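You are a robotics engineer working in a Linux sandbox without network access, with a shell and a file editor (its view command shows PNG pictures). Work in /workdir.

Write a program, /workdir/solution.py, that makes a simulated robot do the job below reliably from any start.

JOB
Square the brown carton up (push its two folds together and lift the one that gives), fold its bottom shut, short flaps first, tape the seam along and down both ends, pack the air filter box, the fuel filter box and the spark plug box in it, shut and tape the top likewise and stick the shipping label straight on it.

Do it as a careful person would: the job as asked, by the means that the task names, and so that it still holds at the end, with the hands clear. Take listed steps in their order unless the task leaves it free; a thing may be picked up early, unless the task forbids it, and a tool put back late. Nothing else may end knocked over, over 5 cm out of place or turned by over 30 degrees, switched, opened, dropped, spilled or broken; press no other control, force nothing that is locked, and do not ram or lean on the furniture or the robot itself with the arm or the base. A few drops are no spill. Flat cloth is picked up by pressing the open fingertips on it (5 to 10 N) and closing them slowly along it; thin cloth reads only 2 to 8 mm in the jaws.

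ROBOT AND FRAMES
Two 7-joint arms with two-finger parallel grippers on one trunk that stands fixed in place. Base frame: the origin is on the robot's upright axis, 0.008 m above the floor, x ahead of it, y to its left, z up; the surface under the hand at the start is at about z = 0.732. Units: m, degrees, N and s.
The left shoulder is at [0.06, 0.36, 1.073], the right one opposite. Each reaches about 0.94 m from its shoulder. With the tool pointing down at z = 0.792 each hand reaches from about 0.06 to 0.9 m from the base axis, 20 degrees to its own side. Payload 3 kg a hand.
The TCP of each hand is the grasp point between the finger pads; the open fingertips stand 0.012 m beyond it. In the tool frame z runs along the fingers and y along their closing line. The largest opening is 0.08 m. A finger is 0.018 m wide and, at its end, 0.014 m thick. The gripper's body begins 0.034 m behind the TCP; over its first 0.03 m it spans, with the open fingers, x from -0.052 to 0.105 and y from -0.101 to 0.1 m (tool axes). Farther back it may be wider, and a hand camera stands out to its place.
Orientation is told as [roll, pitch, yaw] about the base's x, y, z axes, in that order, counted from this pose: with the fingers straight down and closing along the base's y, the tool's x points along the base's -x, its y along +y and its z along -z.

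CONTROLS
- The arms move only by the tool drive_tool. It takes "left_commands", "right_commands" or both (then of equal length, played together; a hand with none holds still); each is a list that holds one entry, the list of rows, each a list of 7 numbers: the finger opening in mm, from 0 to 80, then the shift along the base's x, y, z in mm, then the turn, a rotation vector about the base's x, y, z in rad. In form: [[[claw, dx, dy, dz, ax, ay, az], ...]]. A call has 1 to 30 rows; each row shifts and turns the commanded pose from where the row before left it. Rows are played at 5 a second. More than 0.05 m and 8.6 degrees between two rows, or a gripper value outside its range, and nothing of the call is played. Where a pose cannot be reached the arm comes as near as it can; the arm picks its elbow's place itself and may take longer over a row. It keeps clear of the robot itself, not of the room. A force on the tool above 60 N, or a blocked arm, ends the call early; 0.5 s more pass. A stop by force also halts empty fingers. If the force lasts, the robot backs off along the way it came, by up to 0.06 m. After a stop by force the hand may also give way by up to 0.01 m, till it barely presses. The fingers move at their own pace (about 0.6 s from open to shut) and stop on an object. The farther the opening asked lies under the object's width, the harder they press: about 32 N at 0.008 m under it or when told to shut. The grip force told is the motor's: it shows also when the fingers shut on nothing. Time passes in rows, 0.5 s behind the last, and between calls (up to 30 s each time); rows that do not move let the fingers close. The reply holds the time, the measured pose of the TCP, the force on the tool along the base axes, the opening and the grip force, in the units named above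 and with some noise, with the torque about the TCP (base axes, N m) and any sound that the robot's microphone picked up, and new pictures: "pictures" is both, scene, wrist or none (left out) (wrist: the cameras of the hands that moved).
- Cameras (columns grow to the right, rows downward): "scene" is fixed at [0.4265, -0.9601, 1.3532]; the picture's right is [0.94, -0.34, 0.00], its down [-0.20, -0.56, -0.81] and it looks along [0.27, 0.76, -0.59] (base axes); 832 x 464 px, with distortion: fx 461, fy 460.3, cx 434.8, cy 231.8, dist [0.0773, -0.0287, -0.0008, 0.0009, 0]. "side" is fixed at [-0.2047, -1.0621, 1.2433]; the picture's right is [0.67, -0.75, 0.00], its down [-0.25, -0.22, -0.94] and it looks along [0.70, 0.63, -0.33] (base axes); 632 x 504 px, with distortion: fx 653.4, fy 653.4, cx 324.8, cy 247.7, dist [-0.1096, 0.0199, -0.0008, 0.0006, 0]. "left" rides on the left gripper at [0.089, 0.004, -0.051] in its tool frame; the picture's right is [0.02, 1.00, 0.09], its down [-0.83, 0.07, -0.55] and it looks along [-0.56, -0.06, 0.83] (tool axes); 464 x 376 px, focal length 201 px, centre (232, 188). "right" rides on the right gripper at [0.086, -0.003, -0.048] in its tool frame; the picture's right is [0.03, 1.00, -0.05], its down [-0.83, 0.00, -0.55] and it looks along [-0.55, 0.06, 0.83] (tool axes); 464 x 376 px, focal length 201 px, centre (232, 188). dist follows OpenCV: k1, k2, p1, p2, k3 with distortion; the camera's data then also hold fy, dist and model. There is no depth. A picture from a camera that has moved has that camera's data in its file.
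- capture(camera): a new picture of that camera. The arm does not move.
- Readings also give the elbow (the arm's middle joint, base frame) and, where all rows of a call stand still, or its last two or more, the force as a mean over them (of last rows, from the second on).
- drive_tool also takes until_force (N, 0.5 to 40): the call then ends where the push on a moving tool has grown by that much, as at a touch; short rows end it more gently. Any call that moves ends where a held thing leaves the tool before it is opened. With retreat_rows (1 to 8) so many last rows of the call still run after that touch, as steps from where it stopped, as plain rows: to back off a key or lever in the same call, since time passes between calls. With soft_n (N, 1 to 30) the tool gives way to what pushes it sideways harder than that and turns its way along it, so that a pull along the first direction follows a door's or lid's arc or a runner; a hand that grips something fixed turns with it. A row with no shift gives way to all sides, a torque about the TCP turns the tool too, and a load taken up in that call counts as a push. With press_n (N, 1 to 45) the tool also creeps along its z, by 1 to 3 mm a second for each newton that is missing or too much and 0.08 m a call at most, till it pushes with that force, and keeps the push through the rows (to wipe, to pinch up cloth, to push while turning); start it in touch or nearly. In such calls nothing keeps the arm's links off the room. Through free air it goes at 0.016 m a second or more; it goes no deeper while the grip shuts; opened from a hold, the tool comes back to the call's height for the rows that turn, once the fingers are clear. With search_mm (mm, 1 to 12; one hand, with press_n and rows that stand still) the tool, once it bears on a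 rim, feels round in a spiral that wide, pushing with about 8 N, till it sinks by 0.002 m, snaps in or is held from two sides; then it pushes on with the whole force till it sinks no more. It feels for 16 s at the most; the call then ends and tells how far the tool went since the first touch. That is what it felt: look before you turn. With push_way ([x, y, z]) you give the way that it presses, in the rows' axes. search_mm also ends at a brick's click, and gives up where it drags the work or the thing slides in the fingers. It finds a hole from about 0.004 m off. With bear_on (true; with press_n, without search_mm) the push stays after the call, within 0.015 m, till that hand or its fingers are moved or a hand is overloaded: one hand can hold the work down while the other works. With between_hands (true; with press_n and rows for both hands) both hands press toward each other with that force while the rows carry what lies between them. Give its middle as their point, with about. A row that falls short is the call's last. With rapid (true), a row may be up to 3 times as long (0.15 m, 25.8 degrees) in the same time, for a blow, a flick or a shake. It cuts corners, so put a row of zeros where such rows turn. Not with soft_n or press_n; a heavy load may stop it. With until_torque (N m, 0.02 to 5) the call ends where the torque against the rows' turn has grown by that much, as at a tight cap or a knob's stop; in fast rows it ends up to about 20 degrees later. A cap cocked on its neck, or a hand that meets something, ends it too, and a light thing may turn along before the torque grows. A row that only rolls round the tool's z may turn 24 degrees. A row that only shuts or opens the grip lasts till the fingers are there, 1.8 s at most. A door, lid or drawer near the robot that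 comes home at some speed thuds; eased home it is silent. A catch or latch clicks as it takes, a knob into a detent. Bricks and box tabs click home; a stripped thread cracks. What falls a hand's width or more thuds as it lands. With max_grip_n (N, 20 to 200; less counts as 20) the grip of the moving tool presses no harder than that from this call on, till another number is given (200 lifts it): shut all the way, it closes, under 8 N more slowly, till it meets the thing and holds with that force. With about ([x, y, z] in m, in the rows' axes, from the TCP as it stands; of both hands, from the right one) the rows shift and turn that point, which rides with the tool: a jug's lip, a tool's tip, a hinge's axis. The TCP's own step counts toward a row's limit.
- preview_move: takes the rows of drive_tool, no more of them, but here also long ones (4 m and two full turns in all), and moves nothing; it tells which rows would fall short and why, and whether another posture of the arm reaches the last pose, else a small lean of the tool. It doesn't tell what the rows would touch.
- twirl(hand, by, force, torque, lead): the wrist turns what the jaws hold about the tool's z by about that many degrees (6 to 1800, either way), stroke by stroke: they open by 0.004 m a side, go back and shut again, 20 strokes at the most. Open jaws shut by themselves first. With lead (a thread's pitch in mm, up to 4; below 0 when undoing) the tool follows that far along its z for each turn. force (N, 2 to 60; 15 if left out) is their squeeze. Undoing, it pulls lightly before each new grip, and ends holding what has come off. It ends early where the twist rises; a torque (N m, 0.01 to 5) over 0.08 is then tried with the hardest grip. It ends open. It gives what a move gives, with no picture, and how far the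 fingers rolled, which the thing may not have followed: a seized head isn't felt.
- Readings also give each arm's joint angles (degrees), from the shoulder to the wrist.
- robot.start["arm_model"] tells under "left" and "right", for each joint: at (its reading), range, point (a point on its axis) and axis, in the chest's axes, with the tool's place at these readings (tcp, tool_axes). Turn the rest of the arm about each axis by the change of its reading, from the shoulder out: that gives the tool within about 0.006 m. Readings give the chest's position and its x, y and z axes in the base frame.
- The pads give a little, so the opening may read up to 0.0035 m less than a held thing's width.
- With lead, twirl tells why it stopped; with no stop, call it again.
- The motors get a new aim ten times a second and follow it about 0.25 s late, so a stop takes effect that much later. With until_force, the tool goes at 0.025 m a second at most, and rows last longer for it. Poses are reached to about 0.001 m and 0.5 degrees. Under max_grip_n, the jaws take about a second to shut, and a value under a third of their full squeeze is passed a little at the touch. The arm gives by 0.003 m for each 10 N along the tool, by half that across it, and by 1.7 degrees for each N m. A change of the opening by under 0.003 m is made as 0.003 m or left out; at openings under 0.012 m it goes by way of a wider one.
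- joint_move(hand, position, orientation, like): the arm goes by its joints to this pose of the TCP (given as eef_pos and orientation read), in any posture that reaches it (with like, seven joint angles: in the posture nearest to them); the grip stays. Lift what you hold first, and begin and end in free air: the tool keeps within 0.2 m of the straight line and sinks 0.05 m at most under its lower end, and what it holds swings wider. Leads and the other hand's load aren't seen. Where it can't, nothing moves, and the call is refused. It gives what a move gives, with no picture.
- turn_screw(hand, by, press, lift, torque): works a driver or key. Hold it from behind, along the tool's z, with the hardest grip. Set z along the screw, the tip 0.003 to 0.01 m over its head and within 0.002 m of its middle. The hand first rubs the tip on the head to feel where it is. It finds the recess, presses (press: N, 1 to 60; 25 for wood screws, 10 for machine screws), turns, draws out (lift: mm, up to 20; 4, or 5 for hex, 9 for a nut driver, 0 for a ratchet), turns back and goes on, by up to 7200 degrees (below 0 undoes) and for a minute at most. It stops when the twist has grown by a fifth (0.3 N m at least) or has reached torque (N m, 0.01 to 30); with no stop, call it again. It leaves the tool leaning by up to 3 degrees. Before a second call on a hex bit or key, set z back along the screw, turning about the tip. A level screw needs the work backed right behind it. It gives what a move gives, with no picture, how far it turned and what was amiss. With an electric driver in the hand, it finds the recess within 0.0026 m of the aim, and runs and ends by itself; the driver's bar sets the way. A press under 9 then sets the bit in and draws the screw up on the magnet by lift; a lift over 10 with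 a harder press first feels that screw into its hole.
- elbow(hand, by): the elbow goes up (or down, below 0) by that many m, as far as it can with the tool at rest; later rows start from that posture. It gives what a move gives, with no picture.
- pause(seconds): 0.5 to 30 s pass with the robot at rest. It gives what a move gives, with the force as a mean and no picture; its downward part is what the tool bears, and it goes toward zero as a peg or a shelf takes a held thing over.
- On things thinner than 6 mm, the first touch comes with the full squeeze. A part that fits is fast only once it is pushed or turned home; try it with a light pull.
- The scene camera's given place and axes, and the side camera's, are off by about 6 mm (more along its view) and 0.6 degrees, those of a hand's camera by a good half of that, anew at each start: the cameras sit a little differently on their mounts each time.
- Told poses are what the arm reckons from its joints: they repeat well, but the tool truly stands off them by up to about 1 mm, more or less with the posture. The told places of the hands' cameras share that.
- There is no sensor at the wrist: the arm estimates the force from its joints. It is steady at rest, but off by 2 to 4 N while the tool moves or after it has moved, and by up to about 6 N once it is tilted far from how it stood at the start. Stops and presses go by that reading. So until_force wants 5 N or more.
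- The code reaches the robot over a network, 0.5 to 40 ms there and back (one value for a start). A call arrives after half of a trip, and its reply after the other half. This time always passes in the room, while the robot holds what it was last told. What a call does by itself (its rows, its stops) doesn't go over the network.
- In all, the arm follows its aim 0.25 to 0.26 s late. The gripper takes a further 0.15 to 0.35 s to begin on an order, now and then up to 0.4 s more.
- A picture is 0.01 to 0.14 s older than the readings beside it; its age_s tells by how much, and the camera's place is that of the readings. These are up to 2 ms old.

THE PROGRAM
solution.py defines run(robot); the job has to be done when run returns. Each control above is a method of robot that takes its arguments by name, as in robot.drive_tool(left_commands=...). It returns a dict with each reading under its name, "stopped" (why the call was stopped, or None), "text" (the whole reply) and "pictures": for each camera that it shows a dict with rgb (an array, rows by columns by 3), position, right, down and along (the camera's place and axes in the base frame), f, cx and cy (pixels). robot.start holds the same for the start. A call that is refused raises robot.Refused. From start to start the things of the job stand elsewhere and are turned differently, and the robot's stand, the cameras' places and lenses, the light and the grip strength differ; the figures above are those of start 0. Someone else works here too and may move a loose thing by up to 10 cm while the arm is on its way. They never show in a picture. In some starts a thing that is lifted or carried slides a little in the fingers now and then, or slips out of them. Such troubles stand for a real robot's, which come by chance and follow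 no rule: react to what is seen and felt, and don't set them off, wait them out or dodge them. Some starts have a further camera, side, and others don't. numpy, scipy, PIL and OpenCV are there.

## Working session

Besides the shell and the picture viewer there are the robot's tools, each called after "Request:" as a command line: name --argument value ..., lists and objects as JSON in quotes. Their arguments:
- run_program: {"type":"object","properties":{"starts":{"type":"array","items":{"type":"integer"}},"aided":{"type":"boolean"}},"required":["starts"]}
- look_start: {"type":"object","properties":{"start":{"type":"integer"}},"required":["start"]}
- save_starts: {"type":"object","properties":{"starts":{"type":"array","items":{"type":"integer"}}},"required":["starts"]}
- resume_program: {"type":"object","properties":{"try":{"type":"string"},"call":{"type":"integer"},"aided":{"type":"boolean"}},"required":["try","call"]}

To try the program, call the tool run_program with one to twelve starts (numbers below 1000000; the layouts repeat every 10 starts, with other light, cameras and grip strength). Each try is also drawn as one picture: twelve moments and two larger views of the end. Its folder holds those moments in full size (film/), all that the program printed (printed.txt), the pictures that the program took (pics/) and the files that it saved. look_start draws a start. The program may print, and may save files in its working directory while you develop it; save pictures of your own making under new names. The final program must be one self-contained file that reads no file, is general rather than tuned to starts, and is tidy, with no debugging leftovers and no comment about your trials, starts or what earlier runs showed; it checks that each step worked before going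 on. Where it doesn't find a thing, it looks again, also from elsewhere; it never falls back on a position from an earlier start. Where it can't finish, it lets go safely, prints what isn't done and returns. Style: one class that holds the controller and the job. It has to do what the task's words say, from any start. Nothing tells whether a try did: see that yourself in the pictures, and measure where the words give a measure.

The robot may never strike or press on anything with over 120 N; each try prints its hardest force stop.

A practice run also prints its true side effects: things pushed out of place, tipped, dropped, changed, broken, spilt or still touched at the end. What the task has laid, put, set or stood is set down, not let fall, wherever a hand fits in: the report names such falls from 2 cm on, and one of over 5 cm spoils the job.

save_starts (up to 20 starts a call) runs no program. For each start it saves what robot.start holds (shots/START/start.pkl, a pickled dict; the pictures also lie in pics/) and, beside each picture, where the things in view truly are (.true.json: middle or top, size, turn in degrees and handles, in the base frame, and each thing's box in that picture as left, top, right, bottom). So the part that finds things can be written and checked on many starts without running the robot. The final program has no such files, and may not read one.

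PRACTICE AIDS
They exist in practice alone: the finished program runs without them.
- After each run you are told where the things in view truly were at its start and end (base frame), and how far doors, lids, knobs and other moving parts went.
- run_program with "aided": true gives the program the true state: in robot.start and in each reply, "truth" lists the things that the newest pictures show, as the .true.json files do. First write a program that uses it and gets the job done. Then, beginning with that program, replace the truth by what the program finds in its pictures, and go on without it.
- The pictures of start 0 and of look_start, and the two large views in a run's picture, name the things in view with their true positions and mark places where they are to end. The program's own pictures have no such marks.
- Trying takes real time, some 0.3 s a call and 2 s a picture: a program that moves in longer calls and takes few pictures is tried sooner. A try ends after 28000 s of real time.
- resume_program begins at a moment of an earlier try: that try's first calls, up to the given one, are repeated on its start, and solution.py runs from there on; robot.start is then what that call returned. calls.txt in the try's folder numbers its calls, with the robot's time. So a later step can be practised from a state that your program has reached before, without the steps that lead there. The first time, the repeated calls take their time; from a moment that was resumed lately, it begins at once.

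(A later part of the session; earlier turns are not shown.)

```bash
cd /workdir && cat src/a_base.py src/c_vision.py
```

```text
"""Erects a flat carton, tapes its bottom, packs three boxes, tapes its top and labels it."""
import contextlib
import itertools

import cv2
import numpy as np
from scipy import ndimage, optimize
from scipy.spatial.transform import Rotation

X, Y, Z = np.eye(3)
LEVEL = np.array([1.0, 1.0, 0.0])
HANDS = ('left', 'right')
SIDE = {'left': 1, 'right': -1}
OTHER = {'left': 'right', 'right': 'left'}
IMPOSSIBLE = 6  # the cost from which a planned grip isn't tried

# The robot. Spheres are (x, y, z, radius) in the frame of the tool or of the forearm.
TOOL_DOWN = np.diag([-1.0, 1.0, -1.0])
SHOULDER = {hand: np.array([0.06, 0.36 * SIDE[hand], 1.073]) for hand in HANDS}
UPPER_ARM, FOREARM, WRIST = np.array([[0.0825, 0, 0.316], [-0.0825, 0, 0.384], [-0.088, 0, 0.207]])
JOINT_LOW, JOINT_HIGH = np.radians([[-164, -99, -164, 26, -164, -33, -209], [164, 99, 164, 174, 164, 179, 119]])
TIP, TIP_HALF, TIP_THICK = 0.0117, 0.0087, 0.0125
STIFFNESS = 2500
HAND_SPHERES = np.array(
    [(0.002, y, z, 0.027) for y in (-0.078, -0.04, 0, 0.04, 0.078) for z in (-0.062, -0.095)]
    + [(-0.034, 0, -0.065, 0.024), (0.094, 0, -0.066, 0.02), (0.055, 0, -0.088, 0.012), (0, -0.055, -0.135, 0.03),
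       (0, 0, -0.14, 0.046), (0, 0, -0.19, 0.048), (0, 0, -0.24, 0.05)])
FOREARM_SPHERES = np.array([(0, 0, 0, 0.056), (0, 0.085, 0, 0.05), (0, 0.085, -0.08, 0.04),
                            (0, 0.05, -0.17, 0.05), (0, 0, -0.25, 0.06), (0.08, 0, -0.38, 0.08)])

# The carton: inside length and width, flap depth, card thickness, and creases from the middle.
LENGTH, WIDTH, FLAP, CARD = 0.22, 0.15, 0.075, 0.0034
LONG_CREASE, SHORT_CREASE = 0.0505, 0.047
END_WALL, SIDE_WALL = (LENGTH + CARD) / 2, (WIDTH + CARD) / 2
LID = LONG_CREASE + CARD / 2
ON_FLAPS, ON_SIDE, ON_END = LONG_CREASE + FLAP, WIDTH / 2 + CARD, LENGTH / 2 + CARD
TAPE_END, FLAT_ANGLE, QUARTER_TURN = 0.044, 2, 70

# The tape gun as it lies: from the table under the handle's middle, x toward the head and z up.
GUN_HEIGHT, ROLLER_RADIUS = 0.029, 0.012
GUN_ROLL, GUN_ROLLER = np.array([[0.1305, 0.0285, GUN_HEIGHT], [0.2342, -0.0328, GUN_HEIGHT]])
# The ways it can lie, by its handle's height, slope and roll: flat, on its edge, upside down and on its roll.
GUN_STANCES = (GUN_HEIGHT, 0, 0), (0.042, 0, 90), (0.022, 4, 180), (0.032, 22, -90)
UPSIDE_DOWN = 2

GOODS = {'spark plug box': np.array([0.085, 0.028, 0.028]),
         'air filter box': np.array([0.11, 0.055, 0.04]),
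         'fuel filter box': np.array([0.07, 0.042, 0.04])}
THINGS = ('carton', 'gun', 'feeder', 'board', *GOODS)
STANCES = {'gun': (0, 1, 2, 3), 'spark plug box': (0, 2), 'air filter box': (0, 1, 2), 'fuel filter box': (0, 2)}
LABEL, FEEDER, LABEL_OVERHANG = np.array([0.114, 0.076, 0.0]), np.array([0.118, 0.12, 0.075]), 0.026


# ---------------------------------------------------------------- geometry
# A pose is (position, axes), a waypoint (position, axes, opening in mm), a box (middle, axes, half sizes).

def unit(v):
    return np.asarray(v, float) / np.linalg.norm(v, axis=-1, keepdims=True)


def cos(degrees):
    return np.cos(np.radians(degrees))


def sin(degrees):
    return np.sin(np.radians(degrees))


def turn(axis, degrees):
    return Rotation.from_rotvec(unit(axis) * np.radians(degrees)).as_matrix()


def rotvec(axes):
    return Rotation.from_matrix(axes).as_rotvec()


def heading(v):
    return np.degrees(np.arctan2(v[1], v[0]))


def wrap(degrees, about=0.0, period=360.0):
    return (degrees - about + period / 2) % period - period / 2 + about


def aim(z, x):
    """Axes with the given z, and with x as near to the given one as can be."""
    z = unit(z)
    x = unit(x - z * (x @ z))
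    return np.column_stack([x, np.cross(z, x), z])


def within(frame, thing):
    """A pose, waypoint or box that is told in a frame, told outside of it."""
    return (frame[0] + frame[1] @ thing[0], frame[1] @ thing[1], *thing[2:])


def inverse(pose):
    return -pose[1].T @ pose[0], pose[1].T


def placed(frame, paths):
    return {hand: [within(frame, point) for point in path] for hand, path in paths.items()}


def blend(a, b, share):
    swing = Rotation.from_rotvec(rotvec(b[1] @ a[1].T) * share).as_matrix()
    return (a[0] + (b[0] - a[0]) * share, swing @ a[1], *b[2:])


def apart(a, b):
    """How far two poses differ, a turn counted by the way that it gives at a hand's length."""
    return np.hypot(np.linalg.norm(a[0] - b[0]), 0.1 * np.linalg.norm(rotvec(a[1] @ b[1].T)))


def shifted(point, by):
    return (point[0] + by, *point[1:])


def opened(point, opening):
    return point[0], point[1], opening


def filled(box, radius=0.012):
    """Spheres that stand for a box."""
    middle, axes, half = box
    inner = np.maximum(np.asarray(half) - radius, 0)
    grid = np.array(list(itertools.product(*[np.linspace(-h, h, int(np.ceil(h / 0.02)) + 1) for h in inner])))
    return np.column_stack([middle + grid @ axes.T, np.full(len(grid), radius * 1.2)])


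def placed_spheres(frame, spheres):
    return np.column_stack([frame[0] + spheres[:, :3] @ frame[1].T, spheres[:, 3]])


def clearance(spheres, boxes):
    """The least distance between the spheres and the boxes."""
    least = 1.0
    for middle, axes, half in boxes:
        over = np.abs((spheres[..., :3] - middle) @ axes) - half
        distance = np.linalg.norm(np.maximum(over, 0), axis=-1) + np.minimum(over.max(-1), 0)
        least = min(least, (distance - spheres[..., 3]).min())
    return least


def separation(spheres, others):
    """The least distance from each set of spheres to some other spheres."""
    spheres = spheres[..., None, :]
    return (np.linalg.norm(spheres[..., :3] - others[:, :3], axis=-1) - spheres[..., 3] - others[:, 3]).min((-1, -2))


# ---------------------------------------------------------------- kinematics

def joint_turn(angle, about):
    i, j = (about + 1) % 3, (about + 2) % 3
    axes = np.zeros(np.shape(angle) + (3, 3))
    axes[..., about, about] = 1
    axes[..., i, i] = axes[..., j, j] = np.cos(angle)
    axes[..., j, i] = np.sin(angle)
    axes[..., i, j] = -axes[..., j, i]
    return axes


def arm_frames(hand, joints):
    """The poses of the forearm, at the wrist, and of the tool."""
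    q = np.moveaxis(joints * np.array([-SIDE[hand], 1] * 4)[:7], -1, 0)
    upper = joint_turn(q[0], 2) @ joint_turn(q[1], 1) @ joint_turn(q[2], 2)
    lower = upper @ joint_turn(q[3], 1)
    wrist = SHOULDER[hand] + upper @ UPPER_ARM + lower @ FOREARM
    forearm = lower @ joint_turn(q[4], 2)
    bent = forearm @ joint_turn(q[5], 1)
    return (wrist, forearm), (wrist + bent @ WRIST, bent @ joint_turn(q[6], 2))


def arm_spheres(hand, joints, opening=80, load=()):
    """Spheres that stand for the forearm, the hand and its load, for each row of joints."""
    fingers = [(0, side * (opening / 2000 + y), z, r) for side in (-1, 1)
               for y, z, r in ((0.006, 0.002, 0.0095), (0.015, -0.022, 0.013))]
    parts = []
    for (place, axes), spheres in zip(arm_frames(hand, joints), (FOREARM_SPHERES, np.array([*HAND_SPHERES, *load, *fingers]))):
        middles = place[:, None] + spheres[:, :3] @ axes.transpose(0, 2, 1)
        parts.append(np.dstack([middles, np.broadcast_to(spheres[:, 3], middles.shape[:2])]))
    return np.concatenate(parts, axis=1)


def postures(hand, path, count=110):
    """For each pose, postures that are sampled along the last joint, and their strain (infinite if void)."""
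    sense = -SIDE[hand]
    place = np.array([point[0] for point in path]) - SHOULDER[hand]
    q7 = np.tile(np.linspace(JOINT_LOW[6], JOINT_HIGH[6], count), 2)
    bent = np.array([point[1] for point in path])[:, None] @ joint_turn(-sense * q7, 2)
    reach = np.einsum('pnij,pi->pnj', bent, place) - WRIST
    a, b = np.linalg.norm(UPPER_ARM), np.linalg.norm(FOREARM)
    cos4 = ((reach ** 2).sum(-1) - a * a - b * b) / (2 * a * b)
    q4 = np.arccos(UPPER_ARM @ FOREARM / a / b) + np.arccos(np.clip(cos4, -1, 1))
    arm = joint_turn(-q4, 1) @ UPPER_ARM + FOREARM
    sin5 = -reach[..., 1] / arm[..., 0]
    q5 = np.arcsin(np.clip(sin5, -1, 1))
    q5[:, count:] = np.pi - q5[:, count:]
    q6 = np.arctan2(arm[..., 0] * np.cos(q5), arm[..., 2]) - np.arctan2(reach[..., 0], reach[..., 2])
    upper = bent @ joint_turn(-q6, 1) @ joint_turn(-q5, 2) @ joint_turn(-q4, 1)
    flip = np.where(upper[..., 0, 2] - upper[..., 2, 0] >= 0, 1, -1)
    joints = np.stack([sense * np.arctan2(flip * upper[..., 1, 2], flip * upper[..., 0, 2]),
                       flip * np.arccos(np.clip(upper[..., 2, 2], -1, 1)),
                       sense * np.arctan2(flip * upper[..., 2, 1], -flip * upper[..., 2, 0]),
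                       q4, sense * q5, q6, np.broadcast_to(q7, q6.shape)], -1)
    joints = wrap(joints, (JOINT_LOW + JOINT_HIGH) / 2, 2 * np.pi)
    margin = np.degrees(np.minimum(joints - JOINT_LOW, JOINT_HIGH - joints))
    strain = (np.maximum(1 - margin / 25, 0) ** 2).sum(-1) + 0.3 * upper[..., 2, 1] ** 2 + 0.02 * joints[..., 2] ** 2
    strain += 4 * np.maximum(0.2 - upper[..., 2, 2], 0)
    return joints, np.where((np.abs(cos4) < 1) & (np.abs(sin5) < 1) & (margin.min(-1) > 2), strain, np.inf)


def easiest(hand, path, count=110):
    """The easiest posture for each pose by itself, and its strain."""
    joints, strain = postures(hand, path, count)
    best = (np.arange(len(path)), strain.argmin(1))
    return joints[best], strain[best]


def first_posture(hand, path, now, other_arm, inertia=0.01):
    """The posture at the first pose that keeps off the other arm and from which the rest of the path follows easily."""
    joints, strain = postures(hand, path, 220)
    layers = [(q[np.isfinite(s)], s[np.isfinite(s)]) for q, s in zip(joints, strain)]
    if not len(layers[0][0]):
        raise RuntimeError(f'a place is out of reach of the {hand} hand')
    later, cost = None, 0
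    for q, s in reversed([layer for layer in layers if len(layer[0])]):
        cost = s if later is None else s + (cost + 0.3 * ((q[:, None] - later) ** 2).sum(-1)).min(1)
        later = q
    near = np.maximum(0.12 - separation(arm_spheres(hand, later)[:, :len(FOREARM_SPHERES)], other_arm), 0)
    return later[np.argmin(cost + (near / 0.1) ** 2 + inertia * ((later - now) ** 2).sum(-1))]


# ---------------------------------------------------------------- shapes, as lists of boxes

def level_frame(x, y, yaw, z):
    return np.array([x, y, z]), joint_turn(np.radians(yaw), 2)


def place_of(frame):
    return np.r_[frame[0][:2], heading(frame[1][:, 0])]


def carton_tube(angle, upper, lower):
    """Walls and flaps round the z axis. The flaps' angles go: long at -y, short at +x, long at +y, short at -x."""
    ahead = np.array([cos(angle), sin(angle), 0])
    corner, panels = -LENGTH / 2 * X - WIDTH / 2 * ahead, []
    for i, (along, size) in enumerate(((X, LENGTH), (ahead, WIDTH), (-X, LENGTH), (-ahead, WIDTH))):
        out, crease = np.array([along[1], -along[0], 0]), SHORT_CREASE if i % 2 else LONG_CREASE
        middle = corner + size / 2 * along + CARD / 2 * out
        panels.append((middle, np.array([along, out, Z]).T, np.array([size / 2, CARD / 2, crease])))
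        for up, folded in ((Z, upper[i]), (-Z, lower[i])):
            span, face = cos(folded) * up - sin(folded) * out, cos(folded) * out + sin(folded) * up
            panels.append((middle + crease * up + FLAP / 2 * span, np.array([along, face, span]).T,
                           np.array([size / 2 - 0.003 * (i % 2), CARD / 2, FLAP / 2])))
        corner = corner + size * along
    return panels


def lying_carton(angle):
    frame = WIDTH / 2 * (cos(angle) * X + sin(angle) * Z) + CARD * Z, turn(X, 90)
    return [within(frame, panel) for panel in carton_tube(angle, [0] * 4, [0] * 4)]


def standing_carton(middle, angle, flaps):
    """The height of its middle tells how it stands: on its open top flaps, on its far end or on its bottom."""
    frame = middle * Z, turn(Y, 90 * (middle == ON_END))
    return [within(frame, panel) for panel in carton_tube(angle, flaps, [90 * (middle == LID)] * 4)]


def block(size, x=0.0, y=0.0, base=0.0):
    return np.array([x, y, base + size[2] / 2]), np.eye(3), np.array(size) / 2


def drum(middle, radius, half, count=8):
    size = np.array([radius, radius * np.tan(np.pi / 2 / count), half])
    return [(middle, turn(Z, 180 * i / count), size) for i in range(count)]


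GUN_HANDLE = block((0.126, 0.0215, 0.028), 0.005, base=GUN_HEIGHT - 0.014)
GUN_RED_PARTS = [GUN_HANDLE, *drum(GUN_ROLL + 0.0232 * Z, 0.0377, 0.0002)]
GUN_TAPE = [*drum(GUN_ROLL, 0.054, 0.024), *drum(GUN_ROLLER, ROLLER_RADIUS, 0.024, 4),
            (np.array([0.2017, 0.009, GUN_HEIGHT]), turn(Z, -63), np.array([0.05, 0.0003, 0.024]))]
GUN_PLATE = [block((0.102, 0.06, 0.003), 0.108, 0.011), (np.array([0.187, -0.004, 0.002]), turn(Z, -27), np.array([0.05, 0.015, 0.002]))]
GUN_BODY = [GUN_HANDLE, block((0.09, 0.05, 0.058), 0.205, -0.02),
            *[(GUN_ROLL, turn(Z, a), np.array([0.056, 0.023, GUN_HEIGHT])) for a in range(0, 180, 45)]]
LABEL_SHEET, HANGING_LABEL = block(LABEL + 0.0002 * Z), block((0.08, LABEL[1], 0.1), -0.017, base=-0.1)
WAITING_LABEL = shifted(LABEL_SHEET, (FEEDER[2] - 0.0005) * Z)
FEEDER_BODY = block(FEEDER, LABEL_OVERHANG)
LABEL_PLACE = 0.025 * Y + 2 * LID * Z, np.eye(3)
PEELING_ROOM = block((0.17, 0.07, 0.1), -LABEL[0] / 2 - 0.085)
BOARD_FACE = within((0 * X, turn(Y, 30)), block((0.004, 0.42, 0.32)))
FLAT_CARTON = block((LENGTH + WIDTH, 2 * ON_FLAPS, 0.012), WIDTH / 2)


# ---------------------------------------------------------------- the room that work takes
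# Each is told by its outermost poses, the spheres round what is moved, and the box that the table has to bear.

def squaring_work():
    folds = {'left': [at_fold(-1, 15, x, 0.0035) for x in (-0.145, -0.1)],
             'right': [at_fold(1, 15, 0.28, 0.007)] + [at_lifted_fold(angle, 0, 0) for angle in (50, 90, 135)]}
    clamp = clamping_paths(X, ON_END, [(ON_SIDE * Z, 20, 0.03), (ON_SIDE * Z, 20, -0.01), (0.17 * Z, 0, 0)])
    return joined(folds, clamp), filled(block((0.49, 2 * ON_FLAPS, 0.03), 0.02)), block((LENGTH + WIDTH, 0.17, 0), WIDTH / 2)


def closing_work():
    paths = [clamping_paths(-Y, ON_SIDE, [(ON_FLAPS * Z, 45, 0.03), (0.185 * Z, 0, 0), (ON_END * Z, -45, 0.03),
                                          (ON_END * Z - 0.035 * X, 60, 0.03), (0.087 * Z, -30, 0.03)])]
    crosswise = 0 * X, turn(Z, -QUARTER_TURN)
    paths.append(placed(crosswise, clamping_paths(X, ON_END, [(0.17 * Z, -50, 0), (ON_FLAPS * Z, -70, 0.03)])))
    pinch = pinching_paths(ON_FLAPS, (0, 0), 0, 0)
    paths += [pinch, placed(crosswise, pinch)]
    stowing = shifted(packing_poses('spark plug box', 'left', 0.01)[-1], 0.012 * X)
    paths.append({'left': [within(stowing, box_grip(GOODS['spark plug box'], 1))]})
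    room = [within((0 * X, turn(Z, -yaw)), block((2 * ON_END, 2 * ON_SIDE, 0.02), base=0.03)) for yaw in np.linspace(0, QUARTER_TURN, 4)]
    for middle in (ON_FLAPS, LID):
        guns = [gun_at(middle, *stage) for stage in ((0.153, 0.08, 96), (0.145, -0.05, 96), (0.02, 0.009, 96), (-0.05, 0.006, 40),
                                                     (-0.131, 0, 40), (-0.122, -0.045, 40), (-0.15, -0.045, 58))]
        room += [within(guns[1], box) for box in GUN_BODY[1:3]]
        paths += [long_flap_paths(middle, [(-0.012, 0.09, 20), pulling_out(85), (0.09, 0.018, 45), pushing_in(100)]),
                  short_flap_paths(middle, [(0, 0.085, 0.008), (0, 0.05, 0.008), (90, 0.03, 0), (160, 0.03, 0)]),
                  {'right': [within(gun, gun_grip()) for gun in guns], 'left': [on_lid(middle, -0.08, 0, 0), on_lid(middle, 0.04, 0.05, 0, 26)]}]
    return joined(*paths), np.vstack([filled(box) for box in room]), block((LENGTH, WIDTH, 0))


def flipping_work():
    return {'right': flipping_path()}, filled(block((0.34, 0.17, 0.06), 0.1)), block((0.42, 0.17, 0), 0.06)


def labelling_work():
    paths = placed(LABEL_PLACE, {hand: [*laying_path(SIDE[hand]), pressing(0.04 * X, 0, 0, 0)] for hand in HANDS})
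    return paths, filled(block((LENGTH, WIDTH, 0.05))), block((LENGTH, WIDTH, 0))


# ---------------------------------------------------------------- pictures
# A view is a picture with its camera's pose, its tones (warmth, greenness, lightness) and the mask of
# what the robot doesn't hide. Maps lie on the table's plane.

CELL = 0.004
GRID = np.stack(np.meshgrid(np.arange(0.3, 1.3, CELL), np.arange(-1.2, 0.7, CELL), [0.0], indexing='ij'), -1)[:, :, 0]
CORNERS = np.array(list(itertools.product((-1.0, 1.0), repeat=3)))
EDGES = [(a, b) for a, b in itertools.combinations(CORNERS, 2) if (a != b).sum() == 1]


def camera_pose(picture):
    return np.array(picture['position']), aim(picture['along'], np.array(picture['right']))


def project(view, points):
    local = (points - view['camera'][0]) @ view['camera'][1]
    pixels = local[..., :2] / np.maximum(local[..., 2:], 0.005) * view['f'] + [view['cx'] - 0.5, view['cy'] - 0.5]
    return np.clip(pixels, -9000, 9000)


def sample(image, pixels, outside=0):
    flat = pixels.astype(np.float32).reshape(len(pixels), -1, 2)
    values = cv2.remap(image, flat, None, cv2.INTER_LINEAR, borderValue=outside)
    return values.reshape(pixels.shape[:-1] + image.shape[2:])


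def corners(box):
    return box[0] + CORNERS * box[2] @ box[1].T


def rays_meet(eye, rays, boxes, reach=np.inf):
    met = np.zeros(rays.shape[:-1], bool)
    for middle, axes, half in boxes:
        origin, way = (eye - middle) @ axes, rays @ axes + 1e-12
        a, b = (-half - origin) / way, (half - origin) / way
        met |= np.maximum(np.minimum(a, b).max(-1), 0) < np.minimum(np.maximum(a, b).min(-1), reach)
    return met


def covered(view, pixels, boxes):
    """Which pixels the boxes cover."""
    rays = np.column_stack([(pixels - [view['cx'] - 0.5, view['cy'] - 0.5]) / view['f'], np.ones(len(pixels))])
    return rays_meet(view['camera'][0], rays @ view['camera'][1].T, boxes)


def in_sight(view, points):
    """Which points have none of the view's screens between them and the camera."""
    return ~rays_meet(view['camera'][0], points - view['camera'][0], view.get('screens', ()), 0.98)


def tones(rgb):
    red, green, blue = np.log(cv2.GaussianBlur(rgb.astype(np.float32), (0, 0), 0.8) + 6).transpose(2, 0, 1)
    return np.dstack([red - blue, green - (red + blue) / 2, (red + green + blue) / 3])


def above(value, limit, width):
    return np.clip(0.5 + (value - limit) / width, 0, 1)


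def likeness(view, colour):
    """How much each pixel looks like a colour, from 0 to 1."""
    warm, green, light = view['tones'].transpose(2, 0, 1)
    tests = {
        'table': lambda: above(-0.1, warm, 0.14) * above(light, -0.6, 0.2),
        'any': lambda: above(warm, -0.1, 0.14),
        'card': lambda: above(warm, 0.38, 0.2) * above(green, -0.22, 0.1),
        'tape': lambda: above(warm, 0.83, 0.2),
        'red': lambda: above(warm, 0.45, 0.3) * above(-0.22, green, 0.15),
        'white': lambda: above(light, 0.1, 0.3) * above(0.4, np.abs(warm - 0.1), 0.15),
        'pale': lambda: above(warm, -0.08, 0.14) * above(0.45, warm, 0.15) * above(light, -0.4, 0.3),
        'dark': lambda: above(-0.3, light, 0.3) * above(0.45, np.abs(warm + 0.1), 0.15),
        'spark plug box': lambda: above(warm, 0.5, 0.3) * above(green - 0.12 * warm, 0.105, 0.12) * above(light, -1.15, 0.4),
        'air filter box': lambda: above(0.3, warm, 0.2) * above(green, 0.26, 0.15),
        'fuel filter box': lambda: above(-0.6, warm + 0.7 * green, 0.25),
    }
    return tests[colour]().astype(np.float32)


def unhidden(view, other_arm):
    """The mask of the pixels that neither the camera's own hand nor the other arm hides."""
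    mask = np.ones(view['rgb'].shape[:2], np.uint8)
    half = view['gap'] / 2
    parts = [corners(block((0.056, 0.21, 0.02), base=-0.055))]
    for side in (-1, 1):
        tip = corners(block((0.019, 0.015, 0.022), y=side * (half + 0.007), base=-0.01))
        parts.append(np.vstack([tip, corners(block((0.024, 0.022, 0.016), y=side * (half + 0.017), base=-0.04))]))
    for part in parts:
        pixels = project(view, view['tool'][0] + part @ view['tool'][1].T)
        cv2.fillConvexPoly(mask, cv2.convexHull(pixels.astype(np.int32)), 0)
    for sphere in other_arm:
        offset = sphere[:3] - view['camera'][0]
        depth = offset @ view['camera'][1][:, 2]
        if depth > 0.45 * np.linalg.norm(offset):
            radius = 1.15 * view['f'] * sphere[3] * np.linalg.norm(offset) / depth ** 2
            cv2.circle(mask, project(view, sphere[:3]).astype(int).tolist(), int(radius), 0, -1)
    return cv2.erode(mask, np.ones((15, 15), np.uint8)).astype(np.float32)


def footprints(views, colour, levels):
    """A map from -1 to 1 of where the colour shows at all the given levels; 0 where nothing is seen."""
    total, count = 0, 0
    for view in views:
        like = cv2.morphologyEx(likeness(view, colour), cv2.MORPH_CLOSE, np.ones((5, 5), np.uint8))
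        pixels = [project(view, GRID + level * Z) for level in levels]
        seen = np.min([sample(view['free'], p) for p in pixels], axis=0)
        seen[seen > 0] *= in_sight(view, GRID[seen > 0] + levels[0] * Z)
        total = total + seen * (2 * np.min([sample(like, p) for p in pixels], axis=0) - 1)
        count = count + seen
    return (total / np.maximum(count, 1)).astype(np.float32)


def stencil(boxes, yaw, grow=0.0):
    """The boxes' footprint, turned and grown, as a map round their frame's origin."""
    reach = int(max(np.linalg.norm(corners(box)[:, :2], axis=1).max() for box in boxes) / CELL) + 9
    cells = np.stack(np.meshgrid(*[np.arange(-reach, reach + 1) * CELL] * 2, [0], indexing='ij'), -1)[:, :, 0]
    cells = cells @ turn(Z, yaw)
    inside = [(np.abs((cells - middle * LEVEL) @ axes) <= half + grow)[..., :2].all(-1) for middle, axes, half in boxes]
    return np.any(inside, axis=0).astype(np.float32)


def mean_under(chart, weights):
    return cv2.filter2D(chart, -1, weights / weights.sum(), borderType=cv2.BORDER_CONSTANT)


def stands_out(chart, boxes, yaw):
    """For each place on a map, how well the boxes' footprint fits there, up to 1."""
    inside = stencil(boxes, yaw)
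    return (mean_under(chart, inside) - mean_under(chart, stencil(boxes, yaw, 0.016) - inside)) / 2


def best_place(score, yaws):
    """The x, y and yaw where a map that depends on the yaw is highest, and its value there."""
    charts = np.array([score(yaw) for yaw in yaws])
    k, i, j = np.unravel_index(charts.argmax(), charts.shape)
    return [*GRID[i, j, :2], yaws[k]], charts[k, i, j]


def outline_points(boxes, owner, local):
    middles, axes, halves = (np.array(part)[owner] for part in zip(*boxes))
    return middles + np.einsum('nij,nj->ni', axes, local * halves)


def outline_matches(view, boxes, colour, reach):
    """Points on the boxes' outline with the picture's nearest fitting edge, and how many points are in view."""
    owner, local, ahead = [], [], []
    for (i, box), (a, b) in itertools.product(enumerate(boxes), EDGES):
        count = int(np.linalg.norm((b - a) * box[2]) / 0.006)
        for share in (np.arange(count) + 0.5) / max(count, 1):
            owner.append(i)
            local.append(a + (b - a) * share)
            ahead.append(a + (b - a) * (share + 0.001))
    owner, local = np.array(owner * 2), np.array(local * 2)
    pixels = project(view, outline_points(boxes, owner, local))
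    normal = unit(project(view, outline_points(boxes, owner, np.array(ahead * 2))) - pixels + 1e-9)[:, ::-1] * [1, -1]
    normal[len(normal) // 2:] *= -1
    keep = np.minimum(sample(view['free'], pixels - 3 * normal), sample(view['free'], pixels + 3 * normal)) > 0.99
    keep &= in_sight(view, outline_points(boxes, owner, local))
    for offset, wanted in ((0.05, False), (3, False), (-2, True)):
        keep[keep] = covered(view, (pixels + offset * normal)[keep], boxes) == wanted
    owner, local, pixels, normal = owner[keep], local[keep], pixels[keep], normal[keep]
    if not keep.any():
        return owner, local, pixels, normal, 0
    steps = np.arange(-reach - 3, reach + 3.1, 0.5)
    lines = pixels[:, None] + steps[:, None] * normal[:, None]
    aside = normal[:, None, ::-1] * [1, -1]
    profile = np.mean([sample(view['smooth'], lines + k * aside) for k in (-1, 0, 1)], axis=0)
    slope = np.linalg.norm(ndimage.gaussian_filter1d(profile, 1.2, axis=1, order=1), axis=-1)
    like = sample(likeness(view, colour), lines)
    drop = np.roll(like, 5, axis=1) - np.roll(like, -5, axis=1)
    peak = (slope >= np.roll(slope, 1, axis=1)) & (slope > np.roll(slope, -1, axis=1)) & (np.abs(steps) <= reach)
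    merit = peak * (drop > 0.3) * (sample(view['free'], lines) > 0.99) * drop * slope / (1 + (steps / reach) ** 2)
    rows = np.flatnonzero(merit.max(1) > 0)
    best = merit[rows].argmax(1)
    before, at, after = (slope[rows, best + k] for k in (-1, 0, 1))
    found = steps[best] + 0.25 * (before - after) / (before - 2 * at + after - 1e-9)
    return owner[rows], local[rows], pixels[rows] + found[:, None] * normal[rows], normal[rows], len(pixels)


def corrected(told, error):
    return within(told, (error[:3], Rotation.from_rotvec(error[3:]).as_matrix()))


def fit_outline(views, shape, colour, guess, spread, reaches=(12, 7, 4, 3), camera=None):
    """Fits shape(values), a list of boxes, to the views; camera(view, values) may move their cameras too.

    Returns the values and the share of the outline that was found.
    """
    guess, spread = np.array(guess, float), np.array(spread, float)

    def seen(scaled):
        values = guess + scaled * spread
        return shape(values), [dict(view, camera=camera(view, values)) if camera else view for view in views]

    def misses(scaled):
        boxes, moved = seen(scaled)
        return np.concatenate([((project(view, outline_points(boxes, owner, local)) - pixels) * normal).sum(1)
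                               for view, (owner, local, pixels, normal, _) in zip(moved, matches)])

    scaled = np.zeros(len(guess))
    for reach in reaches:
        boxes, moved = seen(scaled)
        matches = [outline_matches(view, boxes, colour, reach) for view in moved]
        miss = misses(scaled)
        slopes = np.array([(misses(scaled + 0.001 * e) - miss) / 0.001 for e in np.eye(len(guess))]).T
        change = 0 * scaled
        for softness in np.geomspace(reach, reach / 4, 6):
            weighted = slopes.T / (1 + ((miss + slopes @ change) / softness) ** 2) ** 2 / 4
            change = -np.linalg.solve(weighted @ slopes + np.eye(len(guess)), weighted @ miss + scaled)
        scaled = scaled + change
    share = (np.abs(misses(scaled)) < 2).sum() / max(sum(match[-1] for match in matches), 15)
    return guess + scaled * spread, share
```

```bash
cd /workdir && cat src/b_paths.py src/d_control.py
```

```text
# ---------------------------------------------------------------- hand poses
# They are told in the carton's frame: on the table under its middle, x along its length and z up.
# While it lies crosswise x points to the robot's right; once it stands lengthwise, away from the robot.

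def at_fold(side, lean, x, z):
    """The fingertips' inner edge at a fold of the flat carton."""
    axes = aim(-cos(lean) * Z - side * sin(lean) * X, side * X)
    return x * X + z * Z - axes @ [-TIP_HALF, 0, TIP], axes, 50


def at_lifted_fold(angle, inward, down, lean=0):
    return at_fold(1, lean, LENGTH / 2 + WIDTH * cos(angle) - inward, CARD + WIDTH * sin(angle) - down)


def raising_paths(start):
    """Both folds are pushed together and the right one is lifted from an angle till the walls stand upright."""
    edge = -LENGTH / 2
    left = [at_fold(-1, 9, edge - 0.006, 0.0045), at_fold(-1, 9, edge + 0.003, 0.0035)]
    if start < 6:
        fold = LENGTH / 2 + WIDTH
        left.append(at_fold(-1, 9, edge + 0.008, 0.0035))
        right = [at_fold(1, 15, fold + 0.006, 0.007), at_fold(1, 15, fold - 0.003, 0.007), at_fold(1, 15, fold - 0.008, 0.013)]
    else:
        right = [at_lifted_fold(start, inward, 0.003, np.clip(25 - start / 2, 0, 15)) for inward in (-0.01, 0.003)]
    for angle in (6, 9, 12, 16, *range(20, 91, 5)):
        if angle > start:
            left.append(at_fold(-1, 9 if angle <= 20 else 15, edge + np.interp(angle, (20, 25, 66, 90), (6, 3, 3, -23)) / 1000, 0.0035))
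            right.append(at_lifted_fold(angle, np.interp(angle, (20, 25, 50, 55), (7, 4, 4, 2)) / 1000,
                                        np.interp(angle, (20, 55), (0.002, 0.007)), np.clip(25 - angle / 2, 0, 15)))
    return {'left': left, 'right': right}


def clamping_paths(axis, half, stages, slope=9):
    """The hands face each other along an axis that points to the right one. Stages: (middle, roll, gap)."""
    paths = {}
    for hand in HANDS:
        out = -SIDE[hand] * axis
        paths[hand] = []
        for middle, roll, gap in stages:
            axes = turn(axis, roll) @ aim(-cos(slope) * out - sin(slope) * Z, Z)
            paths[hand].append((middle + out * (half + gap) - axes @ [TIP_HALF, 0, TIP], axes, 60))
    return paths


def pinching_paths(middle, angles, rise, opening):
    """Each hand has the free edge of a long flap between its fingers. The flaps stand upright or are bent outward."""
    paths = {}
    for hand, angle, lean in zip(('right', 'left'), angles, (-5, 20)):
        out = SIDE[hand] * Y
        span = cos(angle) * Z - sin(angle) * out
        x, lean, camera = (-SIDE[hand] * 0.07, lean, -SIDE[hand]) if max(angles) > -30 else (-0.03, 20, -1)
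        edge = x * X + SIDE_WALL * out + (middle + LONG_CREASE) * Z + (FLAP - 0.012 + rise) * span
        paths[hand] = [(edge, aim(sin(lean) * X - cos(lean) * span, camera * X), opening)]
    return paths


def long_flap_paths(middle, stages):
    """The inner fingertips at (outward, up, lean) from the creases of the long flaps."""
    paths = {hand: [] for hand in HANDS}
    for hand, (outward, up, lean) in itertools.product(HANDS, stages):
        out = SIDE[hand] * Y
        axes = aim(-cos(lean) * Z - sin(lean) * out, -X)
        tip = out * (SIDE_WALL + outward) + (middle + LONG_CREASE + up) * Z
        paths[hand].append((tip - TIP * axes[:, 2] + 0.04 * (cos(lean) * out - sin(lean) * Z), axes, 80))
    return paths


def pulling_out(angle, radius=0.05):
    return radius * sin(angle) - CARD / 2 * cos(angle), radius * cos(angle) + CARD / 2 * sin(angle), 20


def pushing_in(angle):
    lean = np.interp(angle, (20, 70), (45, 28))
    behind = TIP_THICK if angle < 90 - lean else 0
    radius = np.interp(angle, (-20, 10), (0.052, 0.04)) + behind
    return (CARD / 2 * cos(angle) - radius * sin(angle) + behind * cos(lean),
            CARD / 2 * sin(angle) + radius * cos(angle) - behind * sin(lean), lean)


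def short_flap_paths(middle, stages):
    """Both fingertips of each hand on a short flap. Stages: (its angle, distance from its crease, gap)."""
    paths = {hand: [] for hand in HANDS}
    for (hand, leans), (angle, radius, gap) in itertools.product((('left', (25, 35, 20)), ('right', (-8, 5, 10))), stages):
        out, lean = -SIDE[hand] * X, np.interp(angle, (0, 100, 160), leans)
        axes = aim(-cos(lean) * Z - sin(lean) * out, out)
        along, off = cos(angle) * Z - sin(angle) * out, cos(angle) * out + sin(angle) * Z
        touch = END_WALL * out + (middle + SHORT_CREASE) * Z + radius * along + (CARD / 2 + gap) * off
        edge = TIP_HALF * np.clip((angle + lean - 90) / 15, -1, 1)
        paths[hand].append((touch - axes @ [edge, 0, TIP], axes, 30))
    return paths


def on_lid(middle, x, y, rise, lean=0, opening=80):
    """The fingertips on the shut flaps; a leaning hand comes from the left."""
    axes = aim(-cos(lean) * Z - sin(lean) * Y, -Y if lean else -X)
    return np.array([x, y, middle + LID + TIP * cos(lean) + TIP_HALF * sin(lean) + rise]), axes, opening


def gun_at(middle, x, rise, slope):
    """The gun's pose with its roller at x and so far over the lid, its handle sloping up toward the robot."""
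    ahead = cos(slope) * X - sin(slope) * Z
    axes = aim(-Y, ahead)
    return x * X + (middle + LID + rise) * Z - axes @ GUN_ROLLER, axes


def gun_lying(height, slope, roll=0):
    """The gun's pose, from the table under the handle's middle."""
    axes = turn(Y, -slope) @ turn(X, roll)
    return height * Z - GUN_HEIGHT * axes[:, 2], axes


def gun_grip(lean=8, tilt=0, way=-1):
    """The tool's pose on the handle, in the gun's frame; near the head its weight turns it least in the fingers."""
    return 0.052 * X + GUN_HEIGHT * Z, turn(X, tilt) @ aim(sin(lean) * X - cos(lean) * Z, way * X), 60 - abs(tilt) / 2


def flipping_path(end=-0.04, length=0.292):
    """The upturned gun is lifted by its handle's end till it hangs, swung through under the hand, and laid on its other side."""
    stages = [(0, GUN_STANCES[UPSIDE_DOWN][0], 8), *[(0, length + 0.03, lean) for lean in (8, 75, 0)]]
    stages += [(length * sin(angle), length * cos(angle), 0) for angle in np.linspace(0, 84, 8)]
    return [((end + x) * X + z * Z, gun_grip(lean)[1], 0) for x, z, lean in stages]


def box_grip(size, way, lean=27):
    """The tool's pose on a box, in the frame at the middle of its base; the camera is toward way * x."""
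    along, depth = 0.016 * (lean == 27), 0.012 if lean < 40 else 0.004
    return (way * min(along, size[0] / 2 - 0.014) * X + max(size[2] - depth, 0.024) * Z,
            aim(way * sin(lean) * X - cos(lean) * Z, way * X), min(1000 * size[1] + 22, 80))


def pressing(point, yaw, lean, opening):
    """The fingertips' lower edge on a point."""
    axes = turn(Z, yaw) @ aim(sin(lean) * X - cos(lean) * Z, X)
    return point - axes @ [-TIP_HALF * np.sign(lean), 0, TIP], axes, opening


def box_presses(half, way):
    """The ways to draw a box along by its top, as (hand, waypoint, reluctance); it is pressed toward its rear, lest it roll."""
    return [(hand, pressing(np.array([end * (half[0] - 0.014), -way[1] * (half[1] - 0.01), 2 * half[2]]), yaw, lean, 0), lean / 100 + abs(end) / 5)
            for hand in HANDS for end in (0, -1, 1) for yaw in range(0, 360, 15) for lean in (0, 20, 32)]


def gun_presses(stance):
    """The ways to draw the gun along by its roll."""
    top = within(gun_lying(*GUN_STANCES[stance]), (GUN_ROLL, np.eye(3)))[0] + (0.054 if stance % 2 else GUN_HEIGHT) * Z
    return [('right', pressing(top, yaw, lean, 20), lean / 100) for yaw in range(0, 360, 15) for lean in (0, 20, 32)]


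def settled(grip, tilt=0):
    """A grip once the thing has turned square to the jaws, and with the hand tilted from there."""
    closing = grip[1][:, 1] * np.sign(grip[1][1, 1])
    return grip[0], turn(X, tilt) @ Rotation.from_quat([*np.cross(closing, Y), 1 + closing[1]]).as_matrix() @ grip[1], grip[2]


def label_grip(x, rise, pitch, opening, way):
    """The tool points along x and down, and its fingers close on the label's faces."""
    return x * X + rise * Z, aim(cos(pitch) * X - sin(pitch) * Z, way * Y), opening


def peeling_path(way):
    """In the label's frame: one finger goes under its free end, and it is lifted off its feeder."""
    edge = -LABEL[0] / 2
    return [label_grip(edge + x, FEEDER[2] + rise, 32, opening, way)
            for x, rise, opening in ((-0.03, 0.08, 46), (-0.02, 0.02, 46), (0.01, 0.02, 46), (0.01, 0.02, 0), (0.015, 0.06, 0), (0.015, 0.13, 0))]


def laying_path(way):
    """From the label's place on the lid: its hanging end comes down first and is laid flat."""
    return [label_grip(x, rise, 40, 0, way) for x, rise in ((-0.018, 0.13), (-0.018, 0.08), (-0.037, 0.055), (-0.047, 0.035))]


def pinning_grips(hand):
    """From the label's place on the lid: the ways to set the shut fingertips on its far end, from the hand's own side."""
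    return [(hand, pressing(0.04 * X, -SIDE[hand] * yaw, lean, 0), lean / 200) for yaw in range(60, 181, 15) for lean in (0, 20, 32)]


def packing_poses(name, hand, base):
    """The poses of a box on its way down, for a hand that has its camera toward the box's x.

    The boxes lie crosswise and keep clear of the short flaps' swing: the slim one beside a stack of the others.
    """
    if name == 'spark plug box':
        stages = [(0.103 * sin(tilt), base + 0.03 + tilt / 1200, tilt) for tilt in range(0, -29, -7)]
    else:
        stages = [(0.015, base + rise, 7) for rise in (0.04, 0)]
    return [(x * X + z * Z, turn(Y, -tilt) @ turn(Z, -90 * SIDE[hand])) for x, z, tilt in [(0, 0.18, 0), *stages]]


def joined(*many):
    return {hand: [point for paths in many for point in paths.get(hand, ())] for hand in HANDS}


class CartonPacker:
    """The controller and the job. A step that fails raises RuntimeError."""

    def __init__(self, robot):
        self.robot = robot
        self.reading = robot.start
        self.heard = ''
        self.aimed = {hand: (*self.pose(hand), 80) for hand in HANDS}
        self.mount = {hand: within(inverse(self.pose(hand)), camera_pose(robot.start['pictures'][hand])) for hand in HANDS}
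        self.camera_error = {hand: np.zeros(6) for hand in HANDS}
        self.balance = {}
        self.held = {}
        self.table = 0.74
        self.table_edges = []
        self.frames, self.boxes, self.homes = {}, {}, {}
        self.forms = {'carton': [FLAT_ANGLE], 'gun': [], 'feeder': [], 'label': [], 'board': [], **{name: [1] for name in GOODS}}
        self.stances = dict.fromkeys(self.forms, 0)
        self.middle = 0
        self.flaws = []
        self.squaring_place = self.work_place = self.gun_rest = self.swept = None

    # ------------------------------------------------------------ readings

    def call(self, control, **arguments):
        try:
            reply = getattr(self.robot, control)(**arguments)
        except self.robot.Refused as refusal:
            raise RuntimeError(f'{control} was refused: {refusal}') from None
        if 'left_eef_pos' in reply:
            self.reading = reply
        self.heard += ' '.join(line for line in reply['text'].splitlines() if 'heard' in line)
        return reply

    def pose(self, hand):
        turned = Rotation.from_euler('xyz', self.reading[hand + '_orientation'], degrees=True)
        return np.array(self.reading[hand + '_eef_pos']), turned.as_matrix() @ TOOL_DOWN

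    def joints(self, hand):
        return np.radians(self.reading[hand + '_joint angles'])

    def force(self, hand):
        return np.array(self.reading[hand + '_ft_force'])

    def squeeze(self, hand):
        return self.reading[hand + '_grasp_force']

    def gap(self, hand):
        return self.reading[hand + '_finger_gap']

    # ------------------------------------------------------------ motion

    def move(self, paths, step=0.04, swing=8.0, hold=0, slack=0.014, **options):
        """Takes the hands through their waypoints together. Returns whether a guard stopped them."""
        rows = {hand: [] for hand in paths}
        aimed = dict(self.aimed)
        for i in range(max(map(len, paths.values()))):
            goals = {hand: path[min(i, len(path) - 1)] for hand, path in paths.items()}
            legs = {hand: (goal[0] - aimed[hand][0], rotvec(goal[1] @ aimed[hand][1].T)) for hand, goal in goals.items()}
            count = int(np.ceil(max(max(np.linalg.norm(shift) / step, np.degrees(np.linalg.norm(spin)) / swing, 1)
                                    for shift, spin in legs.values()) - 1e-6))
            for hand, (shift, spin) in legs.items():
                aimed[hand] = (*goals[hand], aimed[hand][2])[:3]
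                rows[hand] += [np.r_[aimed[hand][2], shift * 1000 / count, spin / count].tolist()] * count
        for hand in paths:
            rows[hand] += [[float(aimed[hand][2])] + [0.0] * 6] * hold
        self.aimed = aimed
        for first in range(0, len(rows[hand]), 30):
            reply = self.call('drive_tool', **{h + '_commands': [rows[h][first:first + 30]] for h in paths}, **options)
            why = reply['stopped']
            for hand in HANDS:
                if why or hand + ' hand out of reach' in reply['text']:
                    self.aimed = {**self.aimed, hand: (*self.pose(hand), aimed[hand][2])}
            if why and 'left the tool' in why or any(self.squeeze(hand) < 0.4 for hand in self.held):
                self.lose_load()
                raise RuntimeError('it slipped out of the fingers')
            if why and 'until_force' in options and 'limit' not in why:
                return True
            if why:
                raise RuntimeError(why.split(' (the readings')[0])
        for hand in paths:
            if apart(self.aimed[hand], aimed[hand]) > slack:
                raise RuntimeError(f'the {hand} hand fell short of its aim')
        return False

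    def lose_load(self):
        """What was held is taken to lie under the hand until it is found again."""
        for hand, (name, grip) in self.held.items():
            self.note(name, self.resting(name, place_of(within(self.pose(hand), inverse(grip)))))
        self.held = {}

    def nudge(self, hand, by, **options):
        return self.move({hand: [shifted(self.aimed[hand], by)]}, **options)

    def grip(self, hand, opening, force=200):
        self.move({hand: [opened(self.aimed[hand], opening)]}, hold=2, max_grip_n=force)

    def obstacles(self, *left_out):
        return [box for name, boxes in self.boxes.items() if name not in left_out for box in boxes]

    def arm(self, hand, joints):
        """The spheres of an arm with what it holds, for each row of joints."""
        load = ()
        if hand in self.held:
            name, grip = self.held[hand]
            load = np.vstack([filled(within(inverse(grip), box)) for box in self.model(name, self.forms[name])[2]])
        return arm_spheres(hand, joints, self.aimed[hand][2], load)

    def arm_now(self, hand):
        return self.arm(hand, self.joints(hand)[None])[0]

    def raised(self, hand, pose, level):
        """The pose lifted to a level, and drawn toward the shoulder as far as reach asks."""
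        if level <= pose[0][2]:
            return pose
        lifted = shifted(pose, (level - pose[0][2]) * Z)
        choices = [shifted(lifted, unit((SHOULDER[hand] - pose[0]) * LEVEL) * d) for d in np.arange(0, 0.14, 0.01)]
        joints, strain = easiest(hand, choices)
        return choices[np.argmax(np.isfinite(strain) & (joints[:, 3] > JOINT_LOW[3] + 0.2))]

    def route(self, hand, path):
        """The lowest way to the start of a path that is clear, or else the clearest, and its distance from the other arm."""
        now, other = self.joints(hand), self.arm_now(OTHER[hand])
        obstacles = self.obstacles(*[name for name, _ in self.held.values()])
        wound = (now[6] - np.clip(now[6], JOINT_LOW[6] + 0.6, JOINT_HIGH[6] - 0.6)) * (hand not in self.held)
        start = within(self.aimed[hand], (0 * X, joint_turn(SIDE[hand] * wound, 2), self.aimed[hand][2]))

        def way(leave, arrive):
            up, over = self.raised(hand, start, leave), self.raised(hand, path[0], arrive)
            begin = now if leave <= self.aimed[hand][0][2] else first_posture(hand, [up], now, other, 10)
            joints = np.linspace(begin, first_posture(hand, [over] + path, now, other), 25)
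            spheres, (places, axes) = self.arm(hand, joints), arm_frames(hand, joints)[1]
            if hand in self.held:
                sag = (np.linspace(up[0], over[0], 25) - places) * Z
                places, spheres[..., :3] = places + sag, spheres[..., :3] + sag[:, None]
            distance = separation(np.vstack([*spheres, spheres[-1] + np.r_[path[0][0] - over[0], 0]]), other)
            room = min(clearance(spheres, obstacles), (spheres[..., 2] - spheres[..., 3]).min() - self.table + 0.01)
            return min(room, 0.025) + min(distance, 0.025), distance, up, list(zip(places, axes))[3:-1:3] + [over], joints[-1]

        levels, ways = self.table + np.r_[0, np.arange(0.12, 0.5, 0.04)], []
        for level in levels:
            ways.append(way(level, level))
            if ways[-1][0] == 0.05:
                break
        top = np.argmax([merit for merit, *_ in ways])
        lower = (way(*ends) for low in levels[:top] for ends in ((levels[top], low), (low, levels[top])) if hand in self.held)
        return next((choice for choice in lower if choice[0] >= ways[top][0]), ways[top])[1:]

    def travel(self, hand, path, beside=False):
        """Goes through free air to the start of a path. The other arm makes way, unless it is at work."""
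        path = [(*path[i], self.aimed[hand][2])[:3] for i in np.unique(np.linspace(0, len(path) - 1, 5).astype(int))]
        distance, up, across, posture = self.route(hand, path)
        joints, strain = easiest(hand, path)
        ahead = self.arm(hand, joints[np.isfinite(strain)]).reshape(-1, 4)
        for aside in () if beside or OTHER[hand] in self.held else (0.42, 0.7):
            if distance < 0.05 or len(ahead) and separation(ahead, self.arm_now(OTHER[hand])) < 0.05:
                self.retire(OTHER[hand], aside)
                distance, up, across, posture = self.route(hand, path)
        if up[0][2] > self.aimed[hand][0][2] + 0.001:
            self.move({hand: [up]}, slack=0.06)
        if hand in self.held or apart(up, across[-1]) < 0.05 or not self.swing_to(hand, across[-1], posture):
            if distance < 0:
                raise RuntimeError('the arms are in each other\'s way')
            self.move({hand: across if apart(up, across[-1]) > 0.05 else across[-1:]}, step=0.025, slack=0.04)
        if apart(self.aimed[hand], path[0]) > 0.0001 or self.aimed[hand][2] != path[0][2]:
            self.move({hand: [path[0]]})

    def swing_to(self, hand, pose, posture):
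        angles = Rotation.from_matrix(pose[1] @ TOOL_DOWN).as_euler('xyz', degrees=True)
        try:
            reply = self.call('joint_move', hand=hand, position=pose[0].tolist(), orientation=angles.tolist(),
                              like=np.degrees(posture).tolist())
        except RuntimeError:
            return False
        self.aimed[hand] = opened(self.pose(hand) if reply['stopped'] else pose, self.aimed[hand][2])
        if reply['stopped']:
            raise RuntimeError(reply['stopped'])
        return True

    def travel_both(self, paths):
        self.travel('left', paths['left'])
        self.travel('right', paths['right'], beside=True)
        self.confirm_carton()

    def retire(self, hand, aside=0.42):
        self.travel(hand, [(np.array([0.45, aside * SIDE[hand], 1.04]), TOOL_DOWN, 80)], beside=True)
```

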